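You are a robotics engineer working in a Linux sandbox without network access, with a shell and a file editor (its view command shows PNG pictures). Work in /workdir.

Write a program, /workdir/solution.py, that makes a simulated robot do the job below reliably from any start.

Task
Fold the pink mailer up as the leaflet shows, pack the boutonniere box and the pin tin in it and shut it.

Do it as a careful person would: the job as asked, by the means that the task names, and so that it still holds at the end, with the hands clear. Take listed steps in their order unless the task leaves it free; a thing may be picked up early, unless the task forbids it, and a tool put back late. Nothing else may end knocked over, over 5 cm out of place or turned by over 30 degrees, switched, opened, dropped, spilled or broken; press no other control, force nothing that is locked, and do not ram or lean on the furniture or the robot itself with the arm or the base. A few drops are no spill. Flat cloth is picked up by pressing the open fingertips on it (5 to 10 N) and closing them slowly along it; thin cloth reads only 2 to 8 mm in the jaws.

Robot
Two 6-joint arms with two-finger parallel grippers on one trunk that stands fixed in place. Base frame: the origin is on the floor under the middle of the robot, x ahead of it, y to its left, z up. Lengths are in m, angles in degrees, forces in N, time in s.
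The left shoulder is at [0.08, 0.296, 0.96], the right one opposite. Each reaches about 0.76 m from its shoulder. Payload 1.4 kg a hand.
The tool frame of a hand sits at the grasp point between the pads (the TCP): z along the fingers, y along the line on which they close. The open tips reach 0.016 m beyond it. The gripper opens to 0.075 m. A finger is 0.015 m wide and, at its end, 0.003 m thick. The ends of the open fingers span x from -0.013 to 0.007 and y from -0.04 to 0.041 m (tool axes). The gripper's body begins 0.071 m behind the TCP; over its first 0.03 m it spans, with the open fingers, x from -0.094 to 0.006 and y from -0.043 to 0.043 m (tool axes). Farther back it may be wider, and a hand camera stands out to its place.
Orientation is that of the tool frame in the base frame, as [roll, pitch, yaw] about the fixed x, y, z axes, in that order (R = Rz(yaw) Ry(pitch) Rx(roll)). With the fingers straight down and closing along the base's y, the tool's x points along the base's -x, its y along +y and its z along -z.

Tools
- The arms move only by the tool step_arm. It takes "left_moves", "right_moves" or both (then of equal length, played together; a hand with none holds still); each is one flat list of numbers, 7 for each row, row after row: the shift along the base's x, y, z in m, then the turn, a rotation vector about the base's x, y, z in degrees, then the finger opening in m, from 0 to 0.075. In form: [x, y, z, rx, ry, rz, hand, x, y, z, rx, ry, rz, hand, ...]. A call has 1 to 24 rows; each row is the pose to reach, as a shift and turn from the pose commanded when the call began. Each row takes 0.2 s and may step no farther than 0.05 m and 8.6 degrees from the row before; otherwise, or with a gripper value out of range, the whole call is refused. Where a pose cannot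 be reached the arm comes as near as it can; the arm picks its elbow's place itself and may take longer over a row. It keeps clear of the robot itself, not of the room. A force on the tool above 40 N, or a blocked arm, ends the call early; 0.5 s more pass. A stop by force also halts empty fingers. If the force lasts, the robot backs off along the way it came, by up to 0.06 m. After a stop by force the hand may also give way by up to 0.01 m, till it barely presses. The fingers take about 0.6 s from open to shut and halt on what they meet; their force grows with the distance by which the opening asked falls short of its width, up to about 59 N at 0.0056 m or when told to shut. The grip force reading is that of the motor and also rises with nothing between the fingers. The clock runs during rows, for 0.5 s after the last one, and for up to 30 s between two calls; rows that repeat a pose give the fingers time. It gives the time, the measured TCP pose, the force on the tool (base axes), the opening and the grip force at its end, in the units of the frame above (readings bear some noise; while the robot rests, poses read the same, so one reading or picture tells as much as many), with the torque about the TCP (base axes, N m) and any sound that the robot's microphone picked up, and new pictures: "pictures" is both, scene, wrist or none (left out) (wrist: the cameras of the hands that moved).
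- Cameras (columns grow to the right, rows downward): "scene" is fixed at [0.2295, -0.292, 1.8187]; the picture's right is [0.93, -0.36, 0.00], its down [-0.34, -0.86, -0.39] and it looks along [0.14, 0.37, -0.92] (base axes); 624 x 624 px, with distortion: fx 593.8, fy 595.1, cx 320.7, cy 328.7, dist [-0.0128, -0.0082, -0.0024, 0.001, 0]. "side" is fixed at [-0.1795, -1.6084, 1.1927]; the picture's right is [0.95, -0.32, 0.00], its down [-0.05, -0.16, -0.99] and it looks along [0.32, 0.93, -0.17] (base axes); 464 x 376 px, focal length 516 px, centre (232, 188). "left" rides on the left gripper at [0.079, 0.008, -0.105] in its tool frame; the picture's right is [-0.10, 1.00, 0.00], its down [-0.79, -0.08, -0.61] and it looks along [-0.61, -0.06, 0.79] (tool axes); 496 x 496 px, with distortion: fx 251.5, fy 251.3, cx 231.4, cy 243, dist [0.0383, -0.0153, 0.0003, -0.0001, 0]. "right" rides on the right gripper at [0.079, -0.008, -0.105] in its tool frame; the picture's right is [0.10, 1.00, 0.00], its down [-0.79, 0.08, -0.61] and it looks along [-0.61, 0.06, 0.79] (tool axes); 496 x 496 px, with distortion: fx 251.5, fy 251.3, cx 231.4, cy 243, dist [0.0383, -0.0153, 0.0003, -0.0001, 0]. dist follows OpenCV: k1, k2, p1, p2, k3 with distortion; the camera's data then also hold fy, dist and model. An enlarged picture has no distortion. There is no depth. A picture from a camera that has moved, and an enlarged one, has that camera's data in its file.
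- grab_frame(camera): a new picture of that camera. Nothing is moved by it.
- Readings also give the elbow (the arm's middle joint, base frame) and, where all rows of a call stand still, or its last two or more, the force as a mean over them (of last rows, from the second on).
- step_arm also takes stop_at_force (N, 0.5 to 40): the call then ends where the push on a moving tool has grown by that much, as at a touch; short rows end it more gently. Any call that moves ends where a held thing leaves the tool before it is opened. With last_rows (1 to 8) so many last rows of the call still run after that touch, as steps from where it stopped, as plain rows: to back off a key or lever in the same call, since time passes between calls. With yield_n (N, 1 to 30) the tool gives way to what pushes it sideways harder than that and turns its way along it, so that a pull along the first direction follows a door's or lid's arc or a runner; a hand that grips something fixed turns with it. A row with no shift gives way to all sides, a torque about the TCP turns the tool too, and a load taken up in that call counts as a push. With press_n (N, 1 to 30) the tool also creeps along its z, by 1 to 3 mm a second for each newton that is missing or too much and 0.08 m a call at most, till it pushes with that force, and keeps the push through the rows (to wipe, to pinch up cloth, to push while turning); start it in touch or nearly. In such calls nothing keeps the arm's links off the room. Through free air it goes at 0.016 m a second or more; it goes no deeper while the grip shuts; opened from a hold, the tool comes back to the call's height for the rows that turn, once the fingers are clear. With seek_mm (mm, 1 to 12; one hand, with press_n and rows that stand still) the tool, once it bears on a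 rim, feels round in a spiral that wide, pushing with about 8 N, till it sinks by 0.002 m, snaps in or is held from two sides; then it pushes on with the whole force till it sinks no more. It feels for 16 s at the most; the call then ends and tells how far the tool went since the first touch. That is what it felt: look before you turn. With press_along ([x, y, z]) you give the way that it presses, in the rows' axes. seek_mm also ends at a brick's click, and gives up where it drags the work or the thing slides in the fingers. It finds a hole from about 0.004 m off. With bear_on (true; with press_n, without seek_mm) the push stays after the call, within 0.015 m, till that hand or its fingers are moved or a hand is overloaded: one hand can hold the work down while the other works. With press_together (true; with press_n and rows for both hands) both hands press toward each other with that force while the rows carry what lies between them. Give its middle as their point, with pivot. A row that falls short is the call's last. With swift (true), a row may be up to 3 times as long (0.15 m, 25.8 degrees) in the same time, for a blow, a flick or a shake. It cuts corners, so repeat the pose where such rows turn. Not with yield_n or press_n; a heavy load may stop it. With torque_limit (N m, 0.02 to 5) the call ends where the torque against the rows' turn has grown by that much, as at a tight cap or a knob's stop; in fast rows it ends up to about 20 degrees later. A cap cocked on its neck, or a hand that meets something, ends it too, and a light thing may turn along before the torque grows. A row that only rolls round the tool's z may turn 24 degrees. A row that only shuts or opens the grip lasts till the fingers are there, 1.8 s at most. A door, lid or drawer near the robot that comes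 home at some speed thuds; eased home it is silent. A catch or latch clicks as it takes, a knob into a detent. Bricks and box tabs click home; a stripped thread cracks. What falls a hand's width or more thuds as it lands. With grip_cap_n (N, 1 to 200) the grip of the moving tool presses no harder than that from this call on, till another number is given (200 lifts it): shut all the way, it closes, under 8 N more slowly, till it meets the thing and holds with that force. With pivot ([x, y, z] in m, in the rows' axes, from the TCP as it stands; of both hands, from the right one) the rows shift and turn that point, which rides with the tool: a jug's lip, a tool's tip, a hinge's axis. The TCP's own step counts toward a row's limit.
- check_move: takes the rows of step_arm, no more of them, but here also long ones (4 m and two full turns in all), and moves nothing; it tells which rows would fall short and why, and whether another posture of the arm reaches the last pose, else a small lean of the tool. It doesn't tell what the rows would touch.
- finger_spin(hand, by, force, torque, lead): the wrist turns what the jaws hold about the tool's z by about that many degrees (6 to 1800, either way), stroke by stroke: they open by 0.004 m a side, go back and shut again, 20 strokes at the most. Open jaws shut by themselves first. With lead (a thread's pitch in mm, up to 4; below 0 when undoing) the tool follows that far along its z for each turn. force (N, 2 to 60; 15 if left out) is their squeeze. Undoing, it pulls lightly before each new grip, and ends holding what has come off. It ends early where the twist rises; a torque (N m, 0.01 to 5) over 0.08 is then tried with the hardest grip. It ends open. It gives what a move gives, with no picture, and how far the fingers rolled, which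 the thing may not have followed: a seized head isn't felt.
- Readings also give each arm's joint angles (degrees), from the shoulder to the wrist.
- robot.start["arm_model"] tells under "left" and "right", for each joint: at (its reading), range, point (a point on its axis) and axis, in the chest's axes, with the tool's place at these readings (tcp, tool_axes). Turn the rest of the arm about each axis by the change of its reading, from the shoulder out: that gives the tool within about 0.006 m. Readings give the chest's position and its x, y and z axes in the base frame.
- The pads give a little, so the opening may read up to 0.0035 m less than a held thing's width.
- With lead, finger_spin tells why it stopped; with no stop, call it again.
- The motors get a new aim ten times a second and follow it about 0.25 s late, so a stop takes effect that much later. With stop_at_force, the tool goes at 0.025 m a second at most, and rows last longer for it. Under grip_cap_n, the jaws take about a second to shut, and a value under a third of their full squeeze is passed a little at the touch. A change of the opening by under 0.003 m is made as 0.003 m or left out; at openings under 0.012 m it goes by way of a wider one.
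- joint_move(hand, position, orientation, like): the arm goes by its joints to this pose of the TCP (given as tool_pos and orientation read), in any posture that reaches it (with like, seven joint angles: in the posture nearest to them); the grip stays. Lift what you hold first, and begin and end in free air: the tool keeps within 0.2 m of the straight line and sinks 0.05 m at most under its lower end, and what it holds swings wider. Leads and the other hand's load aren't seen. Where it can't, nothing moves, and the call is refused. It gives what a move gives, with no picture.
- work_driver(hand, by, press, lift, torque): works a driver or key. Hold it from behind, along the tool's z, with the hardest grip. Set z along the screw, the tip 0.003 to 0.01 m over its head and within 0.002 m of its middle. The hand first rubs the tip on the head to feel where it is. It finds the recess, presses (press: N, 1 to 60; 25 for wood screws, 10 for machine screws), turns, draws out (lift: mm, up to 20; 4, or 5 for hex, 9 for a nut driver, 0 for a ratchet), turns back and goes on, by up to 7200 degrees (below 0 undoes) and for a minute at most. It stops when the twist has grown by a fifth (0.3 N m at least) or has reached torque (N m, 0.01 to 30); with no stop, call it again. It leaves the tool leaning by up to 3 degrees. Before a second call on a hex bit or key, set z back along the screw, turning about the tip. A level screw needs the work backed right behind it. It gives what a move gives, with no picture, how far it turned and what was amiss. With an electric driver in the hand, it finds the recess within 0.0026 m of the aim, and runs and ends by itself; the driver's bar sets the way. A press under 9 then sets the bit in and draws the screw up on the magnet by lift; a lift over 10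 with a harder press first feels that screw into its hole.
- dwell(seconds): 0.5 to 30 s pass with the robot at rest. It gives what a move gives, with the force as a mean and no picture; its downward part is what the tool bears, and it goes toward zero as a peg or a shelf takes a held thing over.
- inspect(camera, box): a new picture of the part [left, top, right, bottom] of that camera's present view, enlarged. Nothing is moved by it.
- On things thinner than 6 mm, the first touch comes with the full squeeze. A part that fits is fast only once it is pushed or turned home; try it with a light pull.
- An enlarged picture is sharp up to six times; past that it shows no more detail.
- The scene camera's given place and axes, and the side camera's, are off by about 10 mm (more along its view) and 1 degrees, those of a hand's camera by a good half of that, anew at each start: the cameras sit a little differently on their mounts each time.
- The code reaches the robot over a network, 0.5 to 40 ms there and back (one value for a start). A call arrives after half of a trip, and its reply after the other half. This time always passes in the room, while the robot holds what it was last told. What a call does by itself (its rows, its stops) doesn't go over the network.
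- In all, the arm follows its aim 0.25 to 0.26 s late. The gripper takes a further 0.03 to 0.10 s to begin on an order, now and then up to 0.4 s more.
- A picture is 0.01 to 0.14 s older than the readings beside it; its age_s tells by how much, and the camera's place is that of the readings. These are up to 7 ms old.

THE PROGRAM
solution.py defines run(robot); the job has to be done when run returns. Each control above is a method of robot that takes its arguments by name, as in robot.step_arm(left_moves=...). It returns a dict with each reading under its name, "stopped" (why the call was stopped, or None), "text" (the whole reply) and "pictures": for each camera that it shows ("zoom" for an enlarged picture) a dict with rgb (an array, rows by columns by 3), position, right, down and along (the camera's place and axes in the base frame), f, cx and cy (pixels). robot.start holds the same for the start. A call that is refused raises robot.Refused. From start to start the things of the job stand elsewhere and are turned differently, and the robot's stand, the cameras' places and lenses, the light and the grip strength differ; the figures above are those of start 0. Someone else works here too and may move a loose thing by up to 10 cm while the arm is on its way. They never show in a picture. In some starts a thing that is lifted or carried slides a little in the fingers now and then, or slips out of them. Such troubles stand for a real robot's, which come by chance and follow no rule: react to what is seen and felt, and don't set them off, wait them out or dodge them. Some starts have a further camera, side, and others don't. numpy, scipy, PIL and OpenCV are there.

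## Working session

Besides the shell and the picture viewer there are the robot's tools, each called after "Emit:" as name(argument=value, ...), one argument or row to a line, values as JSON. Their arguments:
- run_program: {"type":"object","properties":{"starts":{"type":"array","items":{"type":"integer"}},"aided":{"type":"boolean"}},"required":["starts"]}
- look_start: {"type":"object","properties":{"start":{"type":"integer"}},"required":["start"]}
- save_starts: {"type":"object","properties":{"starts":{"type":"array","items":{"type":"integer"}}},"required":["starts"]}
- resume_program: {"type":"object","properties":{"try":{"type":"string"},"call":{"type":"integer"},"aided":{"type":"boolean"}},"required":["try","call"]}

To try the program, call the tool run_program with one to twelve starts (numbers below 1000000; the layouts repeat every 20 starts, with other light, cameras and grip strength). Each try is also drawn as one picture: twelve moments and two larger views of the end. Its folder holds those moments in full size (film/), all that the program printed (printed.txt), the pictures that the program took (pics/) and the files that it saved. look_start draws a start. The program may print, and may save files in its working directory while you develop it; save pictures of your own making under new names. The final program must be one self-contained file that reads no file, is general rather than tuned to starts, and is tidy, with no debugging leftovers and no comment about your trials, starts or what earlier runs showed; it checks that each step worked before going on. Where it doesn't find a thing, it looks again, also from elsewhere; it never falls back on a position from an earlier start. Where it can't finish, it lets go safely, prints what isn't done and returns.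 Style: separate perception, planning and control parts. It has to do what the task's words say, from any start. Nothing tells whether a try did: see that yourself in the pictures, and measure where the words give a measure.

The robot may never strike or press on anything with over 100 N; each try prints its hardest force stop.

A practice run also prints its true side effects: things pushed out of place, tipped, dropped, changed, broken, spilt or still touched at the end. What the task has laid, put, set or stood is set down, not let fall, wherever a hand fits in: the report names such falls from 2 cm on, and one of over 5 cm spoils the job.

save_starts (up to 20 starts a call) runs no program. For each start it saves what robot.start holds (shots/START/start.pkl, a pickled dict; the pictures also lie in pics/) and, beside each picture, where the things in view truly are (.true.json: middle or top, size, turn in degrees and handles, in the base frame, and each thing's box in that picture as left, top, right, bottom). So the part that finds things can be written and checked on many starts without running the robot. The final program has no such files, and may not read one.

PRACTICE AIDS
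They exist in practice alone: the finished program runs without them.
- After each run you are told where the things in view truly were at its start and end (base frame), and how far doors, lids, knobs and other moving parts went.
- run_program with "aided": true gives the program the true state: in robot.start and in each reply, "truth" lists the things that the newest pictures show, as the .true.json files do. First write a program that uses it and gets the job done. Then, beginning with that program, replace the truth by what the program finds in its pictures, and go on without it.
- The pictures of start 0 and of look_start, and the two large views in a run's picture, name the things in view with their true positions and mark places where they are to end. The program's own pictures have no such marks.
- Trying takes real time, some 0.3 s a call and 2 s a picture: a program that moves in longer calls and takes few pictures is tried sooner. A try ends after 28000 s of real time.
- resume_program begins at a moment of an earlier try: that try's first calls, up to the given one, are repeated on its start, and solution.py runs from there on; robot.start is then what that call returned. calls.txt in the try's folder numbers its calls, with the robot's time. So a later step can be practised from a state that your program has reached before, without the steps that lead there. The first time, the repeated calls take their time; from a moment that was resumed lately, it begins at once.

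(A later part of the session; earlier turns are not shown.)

```bash
cd /workdir; ls; cat src/a_models.py
```

```text
__pycache__
a1.txt
a2.txt
a3.txt
a4.txt
angles.pkl
cal14.pkl
cal3.pkl
calfit.py
calfit2.py
clear.py
dv.py
exp.py
fit14.pkl
fit3.pkl
geo.py
gr.py
h2.py
last.sh
lay.py
lib.py
model.py
mont.py
ops.py
pics
rect.py
runs
search.py
shots
solution.py
src
start0
t.py
tips.py
top.py
v
vis0.py
"""Fold the pink mailer, pack the boutonniere box and the pin tin in it, and shut it.

Parts: models (card, hand, arm), perception (one filter over cameras, arms and hinges),
planning (room, grasps, fingertip paths), control (arm motion) and the job's steps.
Lengths are in mm and angles in degrees; metres appear only where the robot is called.
"""
import cv2
import numpy as np

# ======================================================================================
# Models
# ======================================================================================

TABLE = 730.0
LEFT, RIGHT = "left", "right"
SIDE = {LEFT: 1, RIGHT: -1}
OTHER = {LEFT: RIGHT, RIGHT: LEFT}
UP = np.array([0.0, 0.0, 1.0])
DOWN = np.diag([-1.0, 1.0, -1.0])
TIP = 16.0
OPEN = 75.0


def vec(*values):
    return np.array(values, float)


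def norm(v, axis=None):
    return np.linalg.norm(v, axis=axis)


def rotation(v):
    return cv2.Rodrigues(np.radians(np.asarray(v, float)))[0]


def rotvec(R):
    return np.degrees(cv2.Rodrigues(R)[0].ravel())


def rx(a):
    return rotation([a, 0, 0])


def ry(a):
    return rotation([0, a, 0])


def rz(a):
    return rotation([0, 0, a])


def wrap(a, period=360.0):
    return (a + period / 2) % period - period / 2


def blend(table, u):
    """The row of a table at the fractional index u."""
    return [np.interp(u, range(len(table)), column) for column in zip(*table)]


def jaws_across(hand, back=0, out=0):
    """Jaws close along Y; the hand leans back toward the robot and out to its own side."""
    return rx(-out * SIDE[hand]) @ ry(-back) @ DOWN


def jaws_along(hand, out=0, back=0):
    """Jaws close along X with the camera outboard; the hand leans out and back."""
    return ry(-back) @ rx(-out * SIDE[hand]) @ rz(-90 * SIDE[hand]) @ DOWN


# The card, in the mailer's frame: origin under the middle of the base, X toward the lid.
# F front wall, B back wall, L lid, K tuck; with l or r before them: FE and BE ears,
# O outer wall, T wall top, I inner wall, W wing. Each: parent, hinge point, way out, outline.
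CARD = 3.0


def _panels():
    def whole(half):
        return half + [(x, -y) for x, y in half[::-1]]

    panels = {
        "base": (None, (0, 0), (1, 0), whole([(56.4, 88.3), (-56.4, 88.3)])),
        "F": ("base", (-56.4, 0), (-1, 0), whole([(-56.4, 85), (-121, 85)])),
        "B": ("base", (56.4, 0), (1, 0), whole([(56.4, 85), (121.9, 85)])),
        "L": ("B", (121.9, 0), (1, 0), whole([(121.9, 77.3), (231.8, 77.3)])),
        "K": ("L", (231.8, 0), (1, 0),
              whole([(231.8, 72.4), (270, 72.4), (280, 69.7), (287.3, 62.4), (290, 52.4)])),
    }
    ear = [(59.2, 85), (119.2, 85), (117.3, 112), (103, 137), (63.3, 137), (59.2, 133)]
    flaps = [
        ("FE", "F", 85, [(-x, y) for x, y in ear]),
        ("BE", "B", 85, ear),
        ("O", "base", 88.3, [(57.7, 88.3), (57.7, 153.3), (-57.7, 153.3), (-57.7, 88.3)]),
        ("T", "O", 153.3, [(53.6, 153.3), (53.6, 160.3), (-53.6, 160.3), (-53.6, 153.3)]),
        ("I", "T", 160.3, [(53.6, 160.3), (50.6, 222.2), (-50.6, 222.2), (-53.6, 160.3)]),
        ("W", "L", 77.3, [(224.5, 77.3), (204.5, 132.8), (170.5, 132.8), (146.5, 115.8),
                          (136.7, 105.3), (129.6, 94.7), (125.8, 84.3), (124.5, 77.3)]),
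    ]
    for hand, s in SIDE.items():
        for name, parent, y, outline in flaps:
            parent = parent if parent in panels else hand[0] + parent
            panels[hand[0] + name] = (parent, (0, y * s), (0, s), [(a, b * s) for a, b in outline])
    return panels


PANELS = _panels()
NAMES = list(PANELS)
HINGES = NAMES[1:]
PIVOT = {k: vec(*p[1], CARD / 2) for k, p in PANELS.items()}
AXIS = {k: np.cross([*p[2], 0], UP) for k, p in PANELS.items()}


def lineage(name):
    return [] if name == "base" else lineage(PANELS[name][0]) + [name]


def panel_frame(angles, name):
    """Rotation and shift that take a panel from the flat blank to its folded place."""
    R, t = np.eye(3), np.zeros(3)
    for k in lineage(name):
        fold = rotation(AXIS[k] * angles.get(k, 0))
        R, t = R @ fold, t + R @ (PIVOT[k] - fold @ PIVOT[k])
    return R, t


def on_panel(angles, name, point):
    R, t = panel_frame(angles, name)
    return np.asarray(point, float) @ R.T + t


def outside(angles, name):
    """The normal of the face that lies on the table in the blank."""
    return -panel_frame(angles, name)[0][:, 2]


def hand_points(width):
    """Points on the gripper, its camera and the wrist, in tool axes from between the tips."""
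    points = []
    for d in (0, 8, 16, 28, 40, 49, 58, 70):
        flare = np.interp(d, [0, 40, 58], [6, 46, 94])
        y = width / 2 + np.interp(d, [0, 28, 70], [2, 7, 25])
        points += [(x, s * y, -d) for x in np.linspace(-flare, 6, int(flare / 15) + 2) for s in (1, -1)]
    points += [(x, y, -d) for d in (80, 105) for x in (-94, -60, -27, 6) for y in (-42, 0, 42)]
    points += [(-44 + 36 * np.cos(a), 36 * np.sin(a), -d)
               for d in range(130, 261, 32) for a in np.arange(6) * np.pi / 3]
    points += [(x, y, -d) for x in (65, 105) for y in (-20, 20) for d in (118, 152)]
    return np.array(points, float)


class Chain:
    """Kinematics of one arm, from the robot's own description."""

    MOVING = [0, 1, 3, 4, 5, 6]
    STIFFNESS = vec(280, 380, 280, 19, 15, 10)
    MASSES = vec(1.2, 1.0, 0.4, 0.4, 0.6)

    def __init__(self, start, hand):
        model = start["arm_model"][hand]
        chest = vec(*start["chest position"]) * 1000
        self.rest = np.array(model["at"])[self.MOVING]
        self.limits = np.array(model["range"])[self.MOVING]
        self.points = np.array(model["point"])[self.MOVING] * 1000 + chest
        axes = np.array(model["axis"])[self.MOVING]
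        self.axes = axes / norm(axes, 1)[:, None]
        self.tcp = np.array(model["tcp"]) * 1000 + chest
        self.tool = rotation(rotvec(np.array(model["tool_axes"], float).T))

    def forward(self, q):
        """The tool's place and axes, and each joint's point and axis."""
        R, t, points, axes = np.eye(3), np.zeros(3), [], []
        for point, axis, angle in zip(self.points, self.axes, q - self.rest):
            points.append(R @ point + t)
            axes.append(R @ axis)
            step = rotation(axis * angle)
            R, t = R @ step, t + R @ (point - step @ point)
        return R @ self.tcp + t, R @ self.tool, np.array(points), np.array(axes)

    def inverse(self, p, R, q=None):
        """Joint angles for a pose, and what is left of the error."""
        if q is None:
            reach = p - self.points[1]
            q = vec(-np.degrees(np.arctan2(reach[1], reach[0])), 50, 70, 60, 90, 0)
        for _ in range(40):
            here, axes_here, points, axes = self.forward(q)
            error = np.r_[p - here, 200 * np.radians(rotvec(R @ axes_here.T))]
            if norm(error) < 0.2:
                break
            J = np.vstack([np.cross(axes, here - points).T, 200 * axes.T])
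            step = np.degrees(np.linalg.solve(J.T @ J + 10 * np.eye(6), J.T @ error))
            q = np.clip(q + step * min(1, 20 / np.abs(step).max()), *self.limits.T)
        return q, norm(error)

    def weight(self, q):
        """Gravity's torque on each joint in N m."""
        p, R, points, axes = self.forward(q)
        centres = np.vstack([(points[1:4] + points[2:5]) / 2, points[5], p + R @ [-40, 0, -100]])
        levers = np.cross(centres[None] - points[:, None], -9.8e-3 * UP)
        borne = np.arange(5)[None] >= np.arange(6)[:, None] - 1
        return np.einsum("jk,jkc,jc->j", borne * self.MASSES, levers, axes)

    def shifted(self, q, change, p, R):
        """The pose p, R as it moves when the joints change."""
        p0, R0 = self.forward(q)[:2]
        p1, R1 = self.forward(q + change)[:2]
        return p + p1 - p0, R1 @ R0.T @ R

    def give(self, q, point, force):
        """How far the soft joints must be aimed past q to push with a force at a point."""
        points, axes = self.forward(q)[2:]
        return np.degrees(np.cross(axes, point - points) @ force / 1000 / self.STIFFNESS)
```

```bash
cd /workdir; cat src/b_percept.py; cat dv.py t.py
```

```text
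from a_models import *

# ======================================================================================
# Perception
# ======================================================================================


def read_arm(reply, hand):
    """Joint angles, TCP and tool axes as the motors report them."""
    roll, pitch, yaw = reply[hand + "_orientation"]
    return (np.array(reply[hand + "_joint angles"])[Chain.MOVING],
            np.array(reply[hand + "_tool_pos"]) * 1000, rz(yaw) @ ry(pitch) @ rx(roll))


def sample(image, uv):
    uv = np.asarray(uv, np.float32)
    grid = uv if uv.ndim == 3 else uv[:, None]
    values = cv2.remap(image, grid[..., 0], grid[..., 1], cv2.INTER_LINEAR)
    return values if uv.ndim == 3 else values[:, 0]


class View:
    """One picture with its lens, its colour classes and the readings beside it."""

    def __init__(self, camera, picture, reply):
        self.hand = camera if camera in SIDE else None
        self.arm = read_arm(reply, camera) if self.hand else None
        self.width = reply[camera + "_width"] * 1000 if self.hand else None
        self.given = (np.array(picture["position"]) * 1000,
                      rotation(rotvec(np.array([picture[k] for k in ("right", "down", "along")], float).T)))
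        self.position, self.axes = self.given
        self.focal = vec(picture["f"], picture.get("fy", picture["f"]))
        self.centre = vec(picture["cx"], picture["cy"])
        self.distortion = picture.get("dist", [0] * 5)
        self.size = vec(*picture["rgb"].shape[1::-1])
        self.rgb = cv2.GaussianBlur(picture["rgb"].astype(np.float32), (0, 0), 0.7)
        r, g, b = cv2.split(self.rgb)
        total = r + g + b + 30
        self.magenta = r + b - 2 * g
        self.pink = np.clip((self.magenta / total - 0.035) / 0.08, 0, 1)
        self.wood = np.clip(((g - b) / total - 0.035) / 0.04, 0, 1) * (1 - self.pink)
        known = self.pink + self.wood > 0.7
        self.light = total / (np.median(total[known]) if known.any() else total.mean())
        plain = np.clip(1 - 1.5 * (self.pink + self.wood), 0, 1)
        self.robot = plain * np.clip((0.72 - self.light) / 0.1, 0, 1) if self.hand else plain

    def local(self, points):
        return (np.atleast_2d(points) - self.position) @ self.axes

    def project(self, points):
        """Pixels of points; those behind the camera or far off its axis land outside."""
        d = self.local(points)
        x, y = (d[:, :2] / np.maximum(d[:, 2:], 1e-3)).clip(-2, 2).T
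        k1, k2, p1, p2, k3 = self.distortion
        r = np.minimum(x * x + y * y, 3)
        gain = 1 + r * (k1 + r * (k2 + r * k3))
        bent = np.c_[x * gain + 2 * p1 * x * y + p2 * (r + 2 * x * x),
                     y * gain + p1 * (r + 2 * y * y) + 2 * p2 * x * y]
        return self.centre + self.focal * bent

    def holds(self, uv, border=3):
        return ((uv > border) & (uv < self.size - 1 - border)).all(-1)

    def pull(self, points, normals):
        """How each point's pixel moves along its normal per mm of the point's motion."""
        d = self.local(points)
        n = normals * self.focal / d[:, 2:]
        return np.c_[n, -(n * d[:, :2]).sum(1) / d[:, 2]] @ self.axes.T

    def from_above(self, image, xs, ys, z=TABLE):
        """An image resampled on a level grid; rows follow x and columns y."""
        grid = np.stack(np.broadcast_arrays(xs[:, None], ys[None], z), -1)
        return sample(image, self.project(grid.reshape(-1, 3)).reshape(len(xs), len(ys), 2))

    def cast(self, points, z=TABLE):
        """Where the rays through points meet a level plane."""
        rays = points - self.position
        return (self.position + rays * ((z - self.position[2]) / rays[:, 2:]))[:, :2]


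class Outline:
    """Sample points on the card's cut edges and folds, and which of them a camera sees."""

    SPACING = 4.5

    def __init__(self):
        rows, self.bounds = [], []
        for index, (name, (parent, _, _, corners)) in enumerate(PANELS.items()):
            a = np.array(corners, float)
            b = np.roll(a, -1, 0)
            out = (b - a)[:, ::-1] * [1, -1] / norm(b - a, 1)[:, None]
            out *= np.sign(((a - a.mean(0)) * out).sum(1))[:, None]
            self.bounds.append((out, (a * out).sum(1)))
            children = [k for k in HINGES if PANELS[k][0] == name]
            for p, q, n in zip(a, b, out):
                fold = parent is not None and self._along(name, p, q)
                if any(self._along(k, p, q) for k in children):
                    continue
                count = int((norm(q - p) - 3) / self.SPACING)
                for u in (np.arange(count) + 1) / (count + 1):
                    point = p + (q - p) * u
                    if not self._irregular(name, point):
                        rows.append((*point, CARD / 2, *n, 0, index, fold))
        rows = np.array(rows, float)
        self.points, self.out = rows[:, :3], rows[:, 3:6]
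        self.panel, self.fold = rows[:, 6].astype(int), rows[:, 7] > 0
        self.parent = np.array([NAMES.index(PANELS[k][0] or "base") for k in NAMES])[self.panel]
        self.moved_by = np.array([[h in lineage(k) for h in HINGES] for k in NAMES])

    @staticmethod
    def _along(hinge, p, q):
        return all(abs((c - PIVOT[hinge][:2]) @ PANELS[hinge][2]) < 0.1 for c in (p, q))

    @staticmethod
    def _irregular(name, point):
        """The thumb notch and the tabs, which the convex outlines leave out."""
        x, y = np.abs(point)
        return (name == "F" and x > 120 and y < 14) or (name[-1] == "I" and y > 222 and 17 < x < 43)

    def _hits(self, frames, eye, points, skip, margin):
        """For each ray from the eye through a point: the nearest panel hit, as a part of the way."""
        nearest = np.full(len(points), np.inf)
        for index, ((R, t), (normals, offsets)) in enumerate(zip(frames, self.bounds)):
            start, rays = (eye - t) @ R, (points - eye) @ R
            for z in (0.0, CARD):
                part = (z - start[2]) / np.where(np.abs(rays[:, 2]) < 1e-6, 1e-6, rays[:, 2])
                flat = start[:2] + part[:, None] * rays[:, :2]
                inside = (flat @ normals.T < offsets + margin).all(1) & (part > 0)
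                inside &= (skip != index).all(0)
                nearest = np.where(inside, np.minimum(nearest, part), nearest)
        return nearest

    def edges(self, frames, view, panels=None):
        """Where the picture should step from pink to not pink: points, pixels, the way of the
        step, the width of the cut edge beyond it in pixels, and each point's panel."""
        pick = np.ones(len(self.panel), bool) if panels is None else np.isin(self.panel, panels)
        panel, parent, fold = self.panel[pick], self.parent[pick], self.fold[pick]
        Rs, ts = (np.array(part) for part in zip(*frames))
        mid = np.einsum("nij,nj->ni", Rs[panel], self.points[pick]) + ts[panel]
        out, up = np.einsum("nij,nj->ni", Rs[panel], self.out[pick]), Rs[panel, :, 2]
        to_eye = view.position - mid
        distance = norm(to_eye, 1)
        scale = view.focal[0] / distance
        across = np.cross(np.cross(out, up), to_eye)
        across /= norm(across, 1)[:, None] + 1e-9
        face, cut = (up * to_eye).sum(1), (out * to_eye).sum(1)
        across *= np.sign((across * out).sum(1) + 1e-9)[:, None]
        band = CARD * np.abs((across * up).sum(1)) * scale * (cut > 0) * ~fold
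        face_seen = np.abs((across * out).sum(1)) * scale > 0.06
        half = np.sign(face)[:, None] * up * CARD / 2
        rounds = fold & (face * (Rs[parent, :, 2] * to_eye).sum(1) < 0)

        near = np.where(fold[:, None], mid + across * CARD / 2, mid + half)
        far = mid - half
        skip = np.array([panel, np.where(fold, parent, panel)])
        hidden = self._hits(frames, view.position, near, skip, 1.5) < 1 - 5 / distance
        beyond = np.where((band > 0)[:, None], far, near) + across * (1.5 / scale)[:, None]
        backed = self._hits(frames, view.position, beyond, skip, 0.0)
        hidden |= backed < 1 - 5 / distance
        backed = np.isfinite(backed)
        first = ~hidden & face_seen & (~fold | rounds) & ((band > 1.2) | ~backed)
        second = ~hidden & (band > 1.8) & backed

        points = np.vstack([near[first], far[second]])
        ways = np.vstack([across[first], -across[second]])
        along = np.cross(out, up)
        uv = view.project(points)
        tangent = view.project(points + np.vstack([along[first], along[second]])) - uv
        normals = tangent[:, ::-1] * [1, -1] / (norm(tangent, 1)[:, None] + 1e-9)
        normals *= np.sign(((view.project(points + ways) - uv) * normals).sum(1))[:, None]
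        keep = view.holds(uv) & (view.local(points)[:, 2] > 40)
        keep &= norm(tangent, 1) > 0.25 * np.r_[scale[first], scale[second]]
        found = points, uv, normals, np.r_[band[first], band[second]], np.r_[panel[first], panel[second]]
        return [part[keep] for part in found]


def find_steps(view, uv, normals, band, reach):
    """Search along each normal for a step from pink; gives offsets and whether one was found."""
    offsets = np.arange(-np.ceil(reach.max()) - 3, np.ceil(reach.max()) + 3.1, 0.5)
    line = uv[:, None] + normals[:, None] * offsets[None, :, None]
    pink, magenta = sample(view.pink, line), sample(view.magenta, line)
    offsets, line = offsets[6:-6], line[:, 6:-6]
    inner = (pink[:, :-12] + pink[:, 2:-10] + pink[:, 4:-8]) / 3
    outer = np.minimum(pink[:, 8:-4], pink[:, 10:-2])
    slope = (magenta[:, 5:-7] - magenta[:, 7:-5]) / (np.abs(magenta[:, 2:-10]) + 12)
    past = line + normals[:, None] * (band[:, None, None] + 4)
    valid = (inner > 0.6) & (outer < 0.6) & (sample(view.robot, past) < 0.5) & view.holds(line)
    ratio = offsets[None] / reach[:, None]
    score = np.where(valid & (np.abs(ratio) <= 1), (inner - outer) * slope.clip(0, 0.8) * (1 - 0.5 * ratio ** 2), 0)
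    best = score.argmax(1).clip(1, len(offsets) - 2)
    rows = np.arange(len(best))
    a, b, c = (slope[rows, best + i] for i in (-1, 0, 1))
    fine = np.where(2 * b > a + c, 0.25 * (c - a) / np.maximum(2 * b - a - c, 1e-6), 0).clip(-0.5, 0.5)
    return offsets[best] + fine, score[rows, best] > 0.06


def find_fingertip(view, uv, radius=20, zoom=4):
    """The top of the dark finger near a pixel, if it stands out from what is behind it."""
    u, v = np.round(uv).astype(int)
    patch = cv2.resize(view.light[v - radius:v + 2 * radius, u - radius:u + radius], None,
                       fx=zoom, fy=zoom, interpolation=cv2.INTER_CUBIC)
    dark, bright = np.percentile(patch[-10 * zoom:], 15), np.median(patch[:zoom * radius])
    labels = cv2.connectedComponents((patch < (dark + bright) / 2).astype(np.uint8))[1]
    if bright < 1.4 * dark or not labels[-1].any():
        return None
    rows, columns = np.nonzero(labels == np.bincount(labels[-1][labels[-1] > 0]).argmax())
    if rows.min() == 0:
        return None
    column = columns[rows < rows.min() + 2 * zoom].mean()
    return vec(u - radius + (column + 0.5) / zoom - 0.5, v - radius + rows.min() / zoom - 0.5)


class Belief:
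    """Iterated Kalman filter over the mailer's pose and hinges, the scene camera's pose and,
    for each arm, its camera mount, joint offsets, sag, footing and a local remainder."""

    POSE, HINGE, SCENE = slice(0, 3), slice(3, 19), slice(19, 25)
    ARM = {LEFT: 25, RIGHT: 55}
    LOCAL = vec(0.7, 0.7, 0.7, 0.18, 0.18, 0.18)

    def __init__(self, chains):
        self.chains, self.outline = chains, Outline()
        arm = np.r_[[4] * 3, [0.6] * 3, [1.7] * 6, [0.3, 0.3, 0.3, 0.6, 0.6, 0.6], [3] * 3, [0.4] * 3, self.LOCAL]
        spread = np.r_[50, 50, 20, [0.05] * 16, [10] * 3, [0.8] * 3, arm, arm]
        self.x, self.P = np.zeros(len(spread)), np.diag(spread ** 2)
        self.seen_at = {hand: chain.rest for hand, chain in chains.items()}

    # ---- what is believed

    @property
    def angles(self):
        return dict(zip(HINGES, self.x[self.HINGE]))

    @property
    def pose(self):
        return self.x[self.POSE].copy()

    def frames(self, x):
        angles, heading, origin = dict(zip(HINGES, x[self.HINGE])), rz(x[2]), vec(x[0], x[1], TABLE)
        return [(heading @ R, origin + heading @ t) for R, t in (panel_frame(angles, k) for k in NAMES)]

    def _parts(self, hand, x):
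        return x[self.ARM[hand]:self.ARM[hand] + 30].reshape(5, 6)

    def _nearness(self, hand, q):
        return np.exp(-norm(q - self.seen_at[hand]) / 40)

    def true_tool(self, hand, q, p, R, x=None):
        """Where the tool really is when the motors read q, p and R."""
        chain = self.chains[hand]
        _, offsets, sag, footing, local = self._parts(hand, self.x if x is None else x)
        p, R = chain.shifted(q, offsets + sag * chain.weight(q), p, R)
        local = local * self._nearness(hand, q)
        lean = rotation(footing[3:])
        p = chain.points[0] + lean @ (p - chain.points[0]) + footing[:3] + local[:3]
        return p, rotation(local[3:]) @ lean @ R

    def place(self, view, x=None):
        """Give a view its believed pose; returns how that pose (shift, turn in rad) follows the state."""
        x = self.x if x is None else x
        position, axes = view.given
        G, radian = np.zeros((6, len(x))), np.pi / 180
        if view.hand is None:
            view.position, view.axes = position + x[self.SCENE][:3], rotation(x[self.SCENE][3:]) @ axes
            G[:, self.SCENE] = np.diag([1, 1, 1, radian, radian, radian])
            return G
        q, p, R = view.arm
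        chain, mount = self.chains[view.hand], self._parts(view.hand, x)[0]
        tool, tool_axes = self.true_tool(view.hand, q, p, R, x)
        view.position = tool + tool_axes @ (R.T @ (position - p) + mount[:3])
        view.axes = tool_axes @ rotation(mount[3:]) @ R.T @ axes

        def turns(about, spin):
            return np.vstack([np.cross(spin, view.position - about).T, spin.T]) * radian

        def shifts(ways):
            return np.vstack([ways, np.zeros((3, 3))])

        joints = turns(*chain.forward(q)[2:])
        G[:, self.ARM[view.hand]:self.ARM[view.hand] + 30] = np.hstack([
            shifts(tool_axes), turns(view.position, tool_axes.T), joints, joints * chain.weight(q),
            shifts(np.eye(3)), turns(chain.points[0], np.eye(3)), shifts(np.eye(3)), turns(tool, np.eye(3))])
        return G

    # ---- what the robot's own actions are expected to change

    def _reset(self, index, value, spread):
        self.P[index, :] = self.P[:, index] = 0
        self.x[index], self.P[index, index] = value, spread ** 2

    def expect(self, hinge, angle, spread):
        self._reset(3 + HINGES.index(hinge), angle, spread)

    def expect_pose(self, pose, shift, turn):
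        for index, (value, spread) in enumerate(zip(pose, (shift, shift, turn))):
            self._reset(index, value, spread)

    def loosen(self, shift=0.0, turn=0.0, **hinges):
        self.P[self.POSE, self.POSE] += np.diag([shift ** 2, shift ** 2, turn ** 2])
        for hinge, spread in hinges.items():
            index = 3 + HINGES.index(hinge)
            self.P[index, index] += spread ** 2

    def spread(self, hinge):
        index = 3 + HINGES.index(hinge)
        return np.sqrt(self.P[index, index])

    def _renew_local(self, view, loaded):
        keep = 0.0 if loaded else 0.9 * self._nearness(view.hand, view.arm[0])
        part = slice(self.ARM[view.hand] + 24, self.ARM[view.hand] + 30)
        self.x[part] *= keep
        self.P[part, :] *= keep
        self.P[:, part] *= keep
        self.P[part, part] += np.diag((self.LOCAL * (4 if loaded else 1)) ** 2) * (1 - keep ** 2)
        self.seen_at[view.hand] = view.arm[0]

    # ---- measurements

    def _model(self, view, x):
        """The expected edges in a view and their Jacobian."""
        G, frames = self.place(view, x), self.frames(x)
        points, uv, normals, band, panel = self.outline.edges(frames, view)
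        pull = view.pull(points, normals)
        J = -np.hstack([pull, np.cross(points - view.position, pull)]) @ G
        J[:, :2] += pull[:, :2]
        J[:, 2] += np.radians(np.cross(points - [x[0], x[1], 0], pull)[:, 2])
        for i, (hinge, (R, t)) in enumerate(zip(HINGES, frames[1:])):
            lever = np.cross(points - R @ PIVOT[hinge] - t, pull) @ (R @ AXIS[hinge])
            J[:, 3 + i] += np.radians(lever) * self.outline.moved_by[panel, i]
        return uv, normals, band, J, norm(pull, 1)

    def see(self, view, loaded=False):
        """Fit the card's edges in a view. Returns the share of the expected edges that was
        found; a fit that finds too few is dropped."""
        if view.hand:
            self._renew_local(view, loaded)
        information, x, P = np.linalg.inv(self.P), self.x.copy(), self.P
        share, widest = 0.0, None
        for step in range(8):
            uv, normals, band, J, scale = self._model(view, x)
            if len(uv) < 12:
                return 0.0
            doubt = np.sqrt(np.einsum("ni,ij,nj->n", J, self.P, J)).clip(0, 20)
            reach = np.maximum(2.6 * doubt * 0.6 ** step, 2.5 + 0.6 * scale)
            widest = reach.max() / (2.5 + 0.6 * scale.max())
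            offsets, found = find_steps(view, uv, normals, band, reach)
            noise, dx = np.hypot(0.35, 0.3 * scale), np.zeros(len(x))
            for tighten in (1, 0.6, 0.35, 0.2):
                tolerance = np.maximum(reach * tighten * 0.6, 1.3 * noise)
                weight = found / (1 + ((offsets - J @ dx) / tolerance) ** 2) ** 2
                weight /= 8 * np.maximum(noise, tolerance / 3) ** 2
                P = np.linalg.inv(information + J.T @ (J * weight[:, None]))
                dx = P @ (J.T @ (weight * offsets) - information @ (x - self.x))
            x += dx
            good = found & (np.abs(offsets - J @ dx) < 2.5 * noise)
            free = sample(view.robot, uv + normals * (band[:, None] + 4)) < 0.5
            share = good.sum() / max((free | good).sum(), 20)
            if widest <= 1 and np.abs(J @ dx).max() < 1.5:
                break
        if share > 0.4:
            self.x, self.P = x, (P + P.T) / 2
        self.place(view)
        return share

    def see_fingertips(self, views):
        """Tie a hand's camera to its fingers, from views with the jaws open."""
        hand, errors = views[0].hand, []
        for view in views:
            self.place(view)
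            tool, axes = self.true_tool(hand, *view.arm)
            tips = tool + np.array([(6, s * (view.width / 2 + 1.2), TIP) for s in (-1, 1)]) @ axes.T
            expected = view.project(tips)
            found = [find_fingertip(view, uv) for uv in expected]
            errors.append([np.full(2, np.nan) if f is None else f - e for f, e in zip(found, expected)])
        errors = np.array(errors).reshape(len(views), 4)
        if np.isnan(errors).all(0).any():
            return False
        tips = tips.repeat(2, 0)
        pull = view.pull(tips, np.tile(np.eye(2), (2, 1)))
        J = np.zeros((4, len(self.x)))
        J[:, self.ARM[hand]:self.ARM[hand] + 6] = -np.hstack(
            [pull @ axes, np.radians(np.cross(tips - view.position, pull)) @ axes])
        gain = self.P @ J.T @ np.linalg.inv(J @ self.P @ J.T + 0.35 ** 2 * np.eye(4))
        self.x, self.P = self.x + gain @ np.nanmedian(errors, 0), self.P - gain @ J @ self.P
        return True

    def search(self, view, turns):
        """Find the mailer anywhere on the table by its silhouette, at the headings given.
        Returns its pose and how much of the silhouette is pink."""
        self.place(view)
        cell, half = 4.0, 85
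        xs, ys = np.arange(-200, 1100, cell), np.arange(-650, 800, cell)
        evidence = view.from_above(view.pink - view.wood, xs, ys)
        best = (-np.inf, None)
        for heading in turns:
            x = self.x.copy()
            x[2] = heading
            shape = np.zeros((2 * half + 1, 2 * half + 1), np.float32)
            for (R, t), panel in zip(self.frames(x), PANELS.values()):
                corners = view.cast(np.array([(*c, CARD) for c in panel[3]]) @ R.T + t)
                cells = ((corners - x[:2]) / cell + half)[:, ::-1]
                cv2.fillConvexPoly(shape, np.round(cells * 16).astype(np.int32), 1.0, shift=4)
            _, score, _, (j, i) = cv2.minMaxLoc(cv2.matchTemplate(evidence, shape, cv2.TM_CCORR))
            if score / shape.sum() > best[0]:
                best = (score / shape.sum(), vec(xs[i + half], ys[j + half], heading))
        return best[1], best[0]
"""dev helpers"""
import sys,pickle,time,glob,json; sys.path.insert(0,'/workdir/src'); sys.path.insert(0,'/workdir')
from b_percept import *
from PIL import Image
np.set_printoptions(suppress=True,linewidth=170,precision=2)
def overlay(b,v,S=1.5):
    uv,n,band,J,sc=b._model(v,b.x); im=cv2.resize(v.rgb.astype(np.uint8),None,fx=S,fy=S,interpolation=cv2.INTER_CUBIC)
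    if len(uv):
        off,ok=find_steps(v,uv,n,band,2.5+.6*sc); good=ok&(np.abs(off)<2.5*np.hypot(.35,.3*sc)); rob=sample(v.robot,uv+n*(band[:,None]+4))>.5
        for p,g,r in zip(uv,good,rob): cv2.circle(im,tuple(int(round(a)) for a in (p+.5)*S-.5),1,(0,255,0) if g else (0,128,255) if r else (255,255,0),-1)
    return im
def grid(ims,cols,size,f='/workdir/v/a.png'):
    ims=[cv2.resize(i,(size,size),interpolation=cv2.INTER_AREA) for i in ims]; ims+=[ims[0]*0]*(-len(ims)%cols)
    Image.fromarray(np.vstack([np.hstack(ims[i:i+cols]) for i in range(0,len(ims),cols)])).save(f)
from dv import *
ims=[]
for sn in (0,8,11,17):
    st,out=pickle.load(open(f'runs/058_start{sn}/cal.pkl','rb')); b=Belief({h:Chain(st,h) for h in SIDE})
    v=View('scene',out[0]['pictures']['scene'],out[0]); t=time.time(); b.x[:2]=400,0; pose,sc=b.search(v,np.arange(-180,180,5)); print(sn,pose,round(sc,2),round(time.time()-t,2))
    b.expect_pose(pose,12,3); t=time.time(); s=b.see(v); v=View('scene',out[1]['pictures']['zoom'],out[1]); s2=b.see(v); print(' scene',round(s,2),round(s2,2),b.pose,round(time.time()-t,2)); ims.append(overlay(b,v))
    V={h:[View(h,r['pictures'][h],r) for r in out[2:]] for h in SIDE}
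    for h in SIDE: print(b.see_fingertips(V[h]),end=' ')
    t=time.time()
    for i in range(6):
        for h in SIDE:
            v=V[h][i]; p0=b.true_tool(h,*v.arm)[0]-np.r_[b.pose[:2],0]; s=b.see(v); p1=b.true_tool(h,*v.arm)[0]-np.r_[b.pose[:2],0]; print(f'{s:.2f}/{norm(p1-p0):.1f}',end=' ')
            if (i,h) in ((2,LEFT),(4,RIGHT)): ims.append(overlay(b,v))
    print('\n',round(time.time()-t,2),b.pose,b.x[b.SCENE]); print(b._parts(LEFT,b.x).round(1).ravel())
grid(ims,3,500)
```

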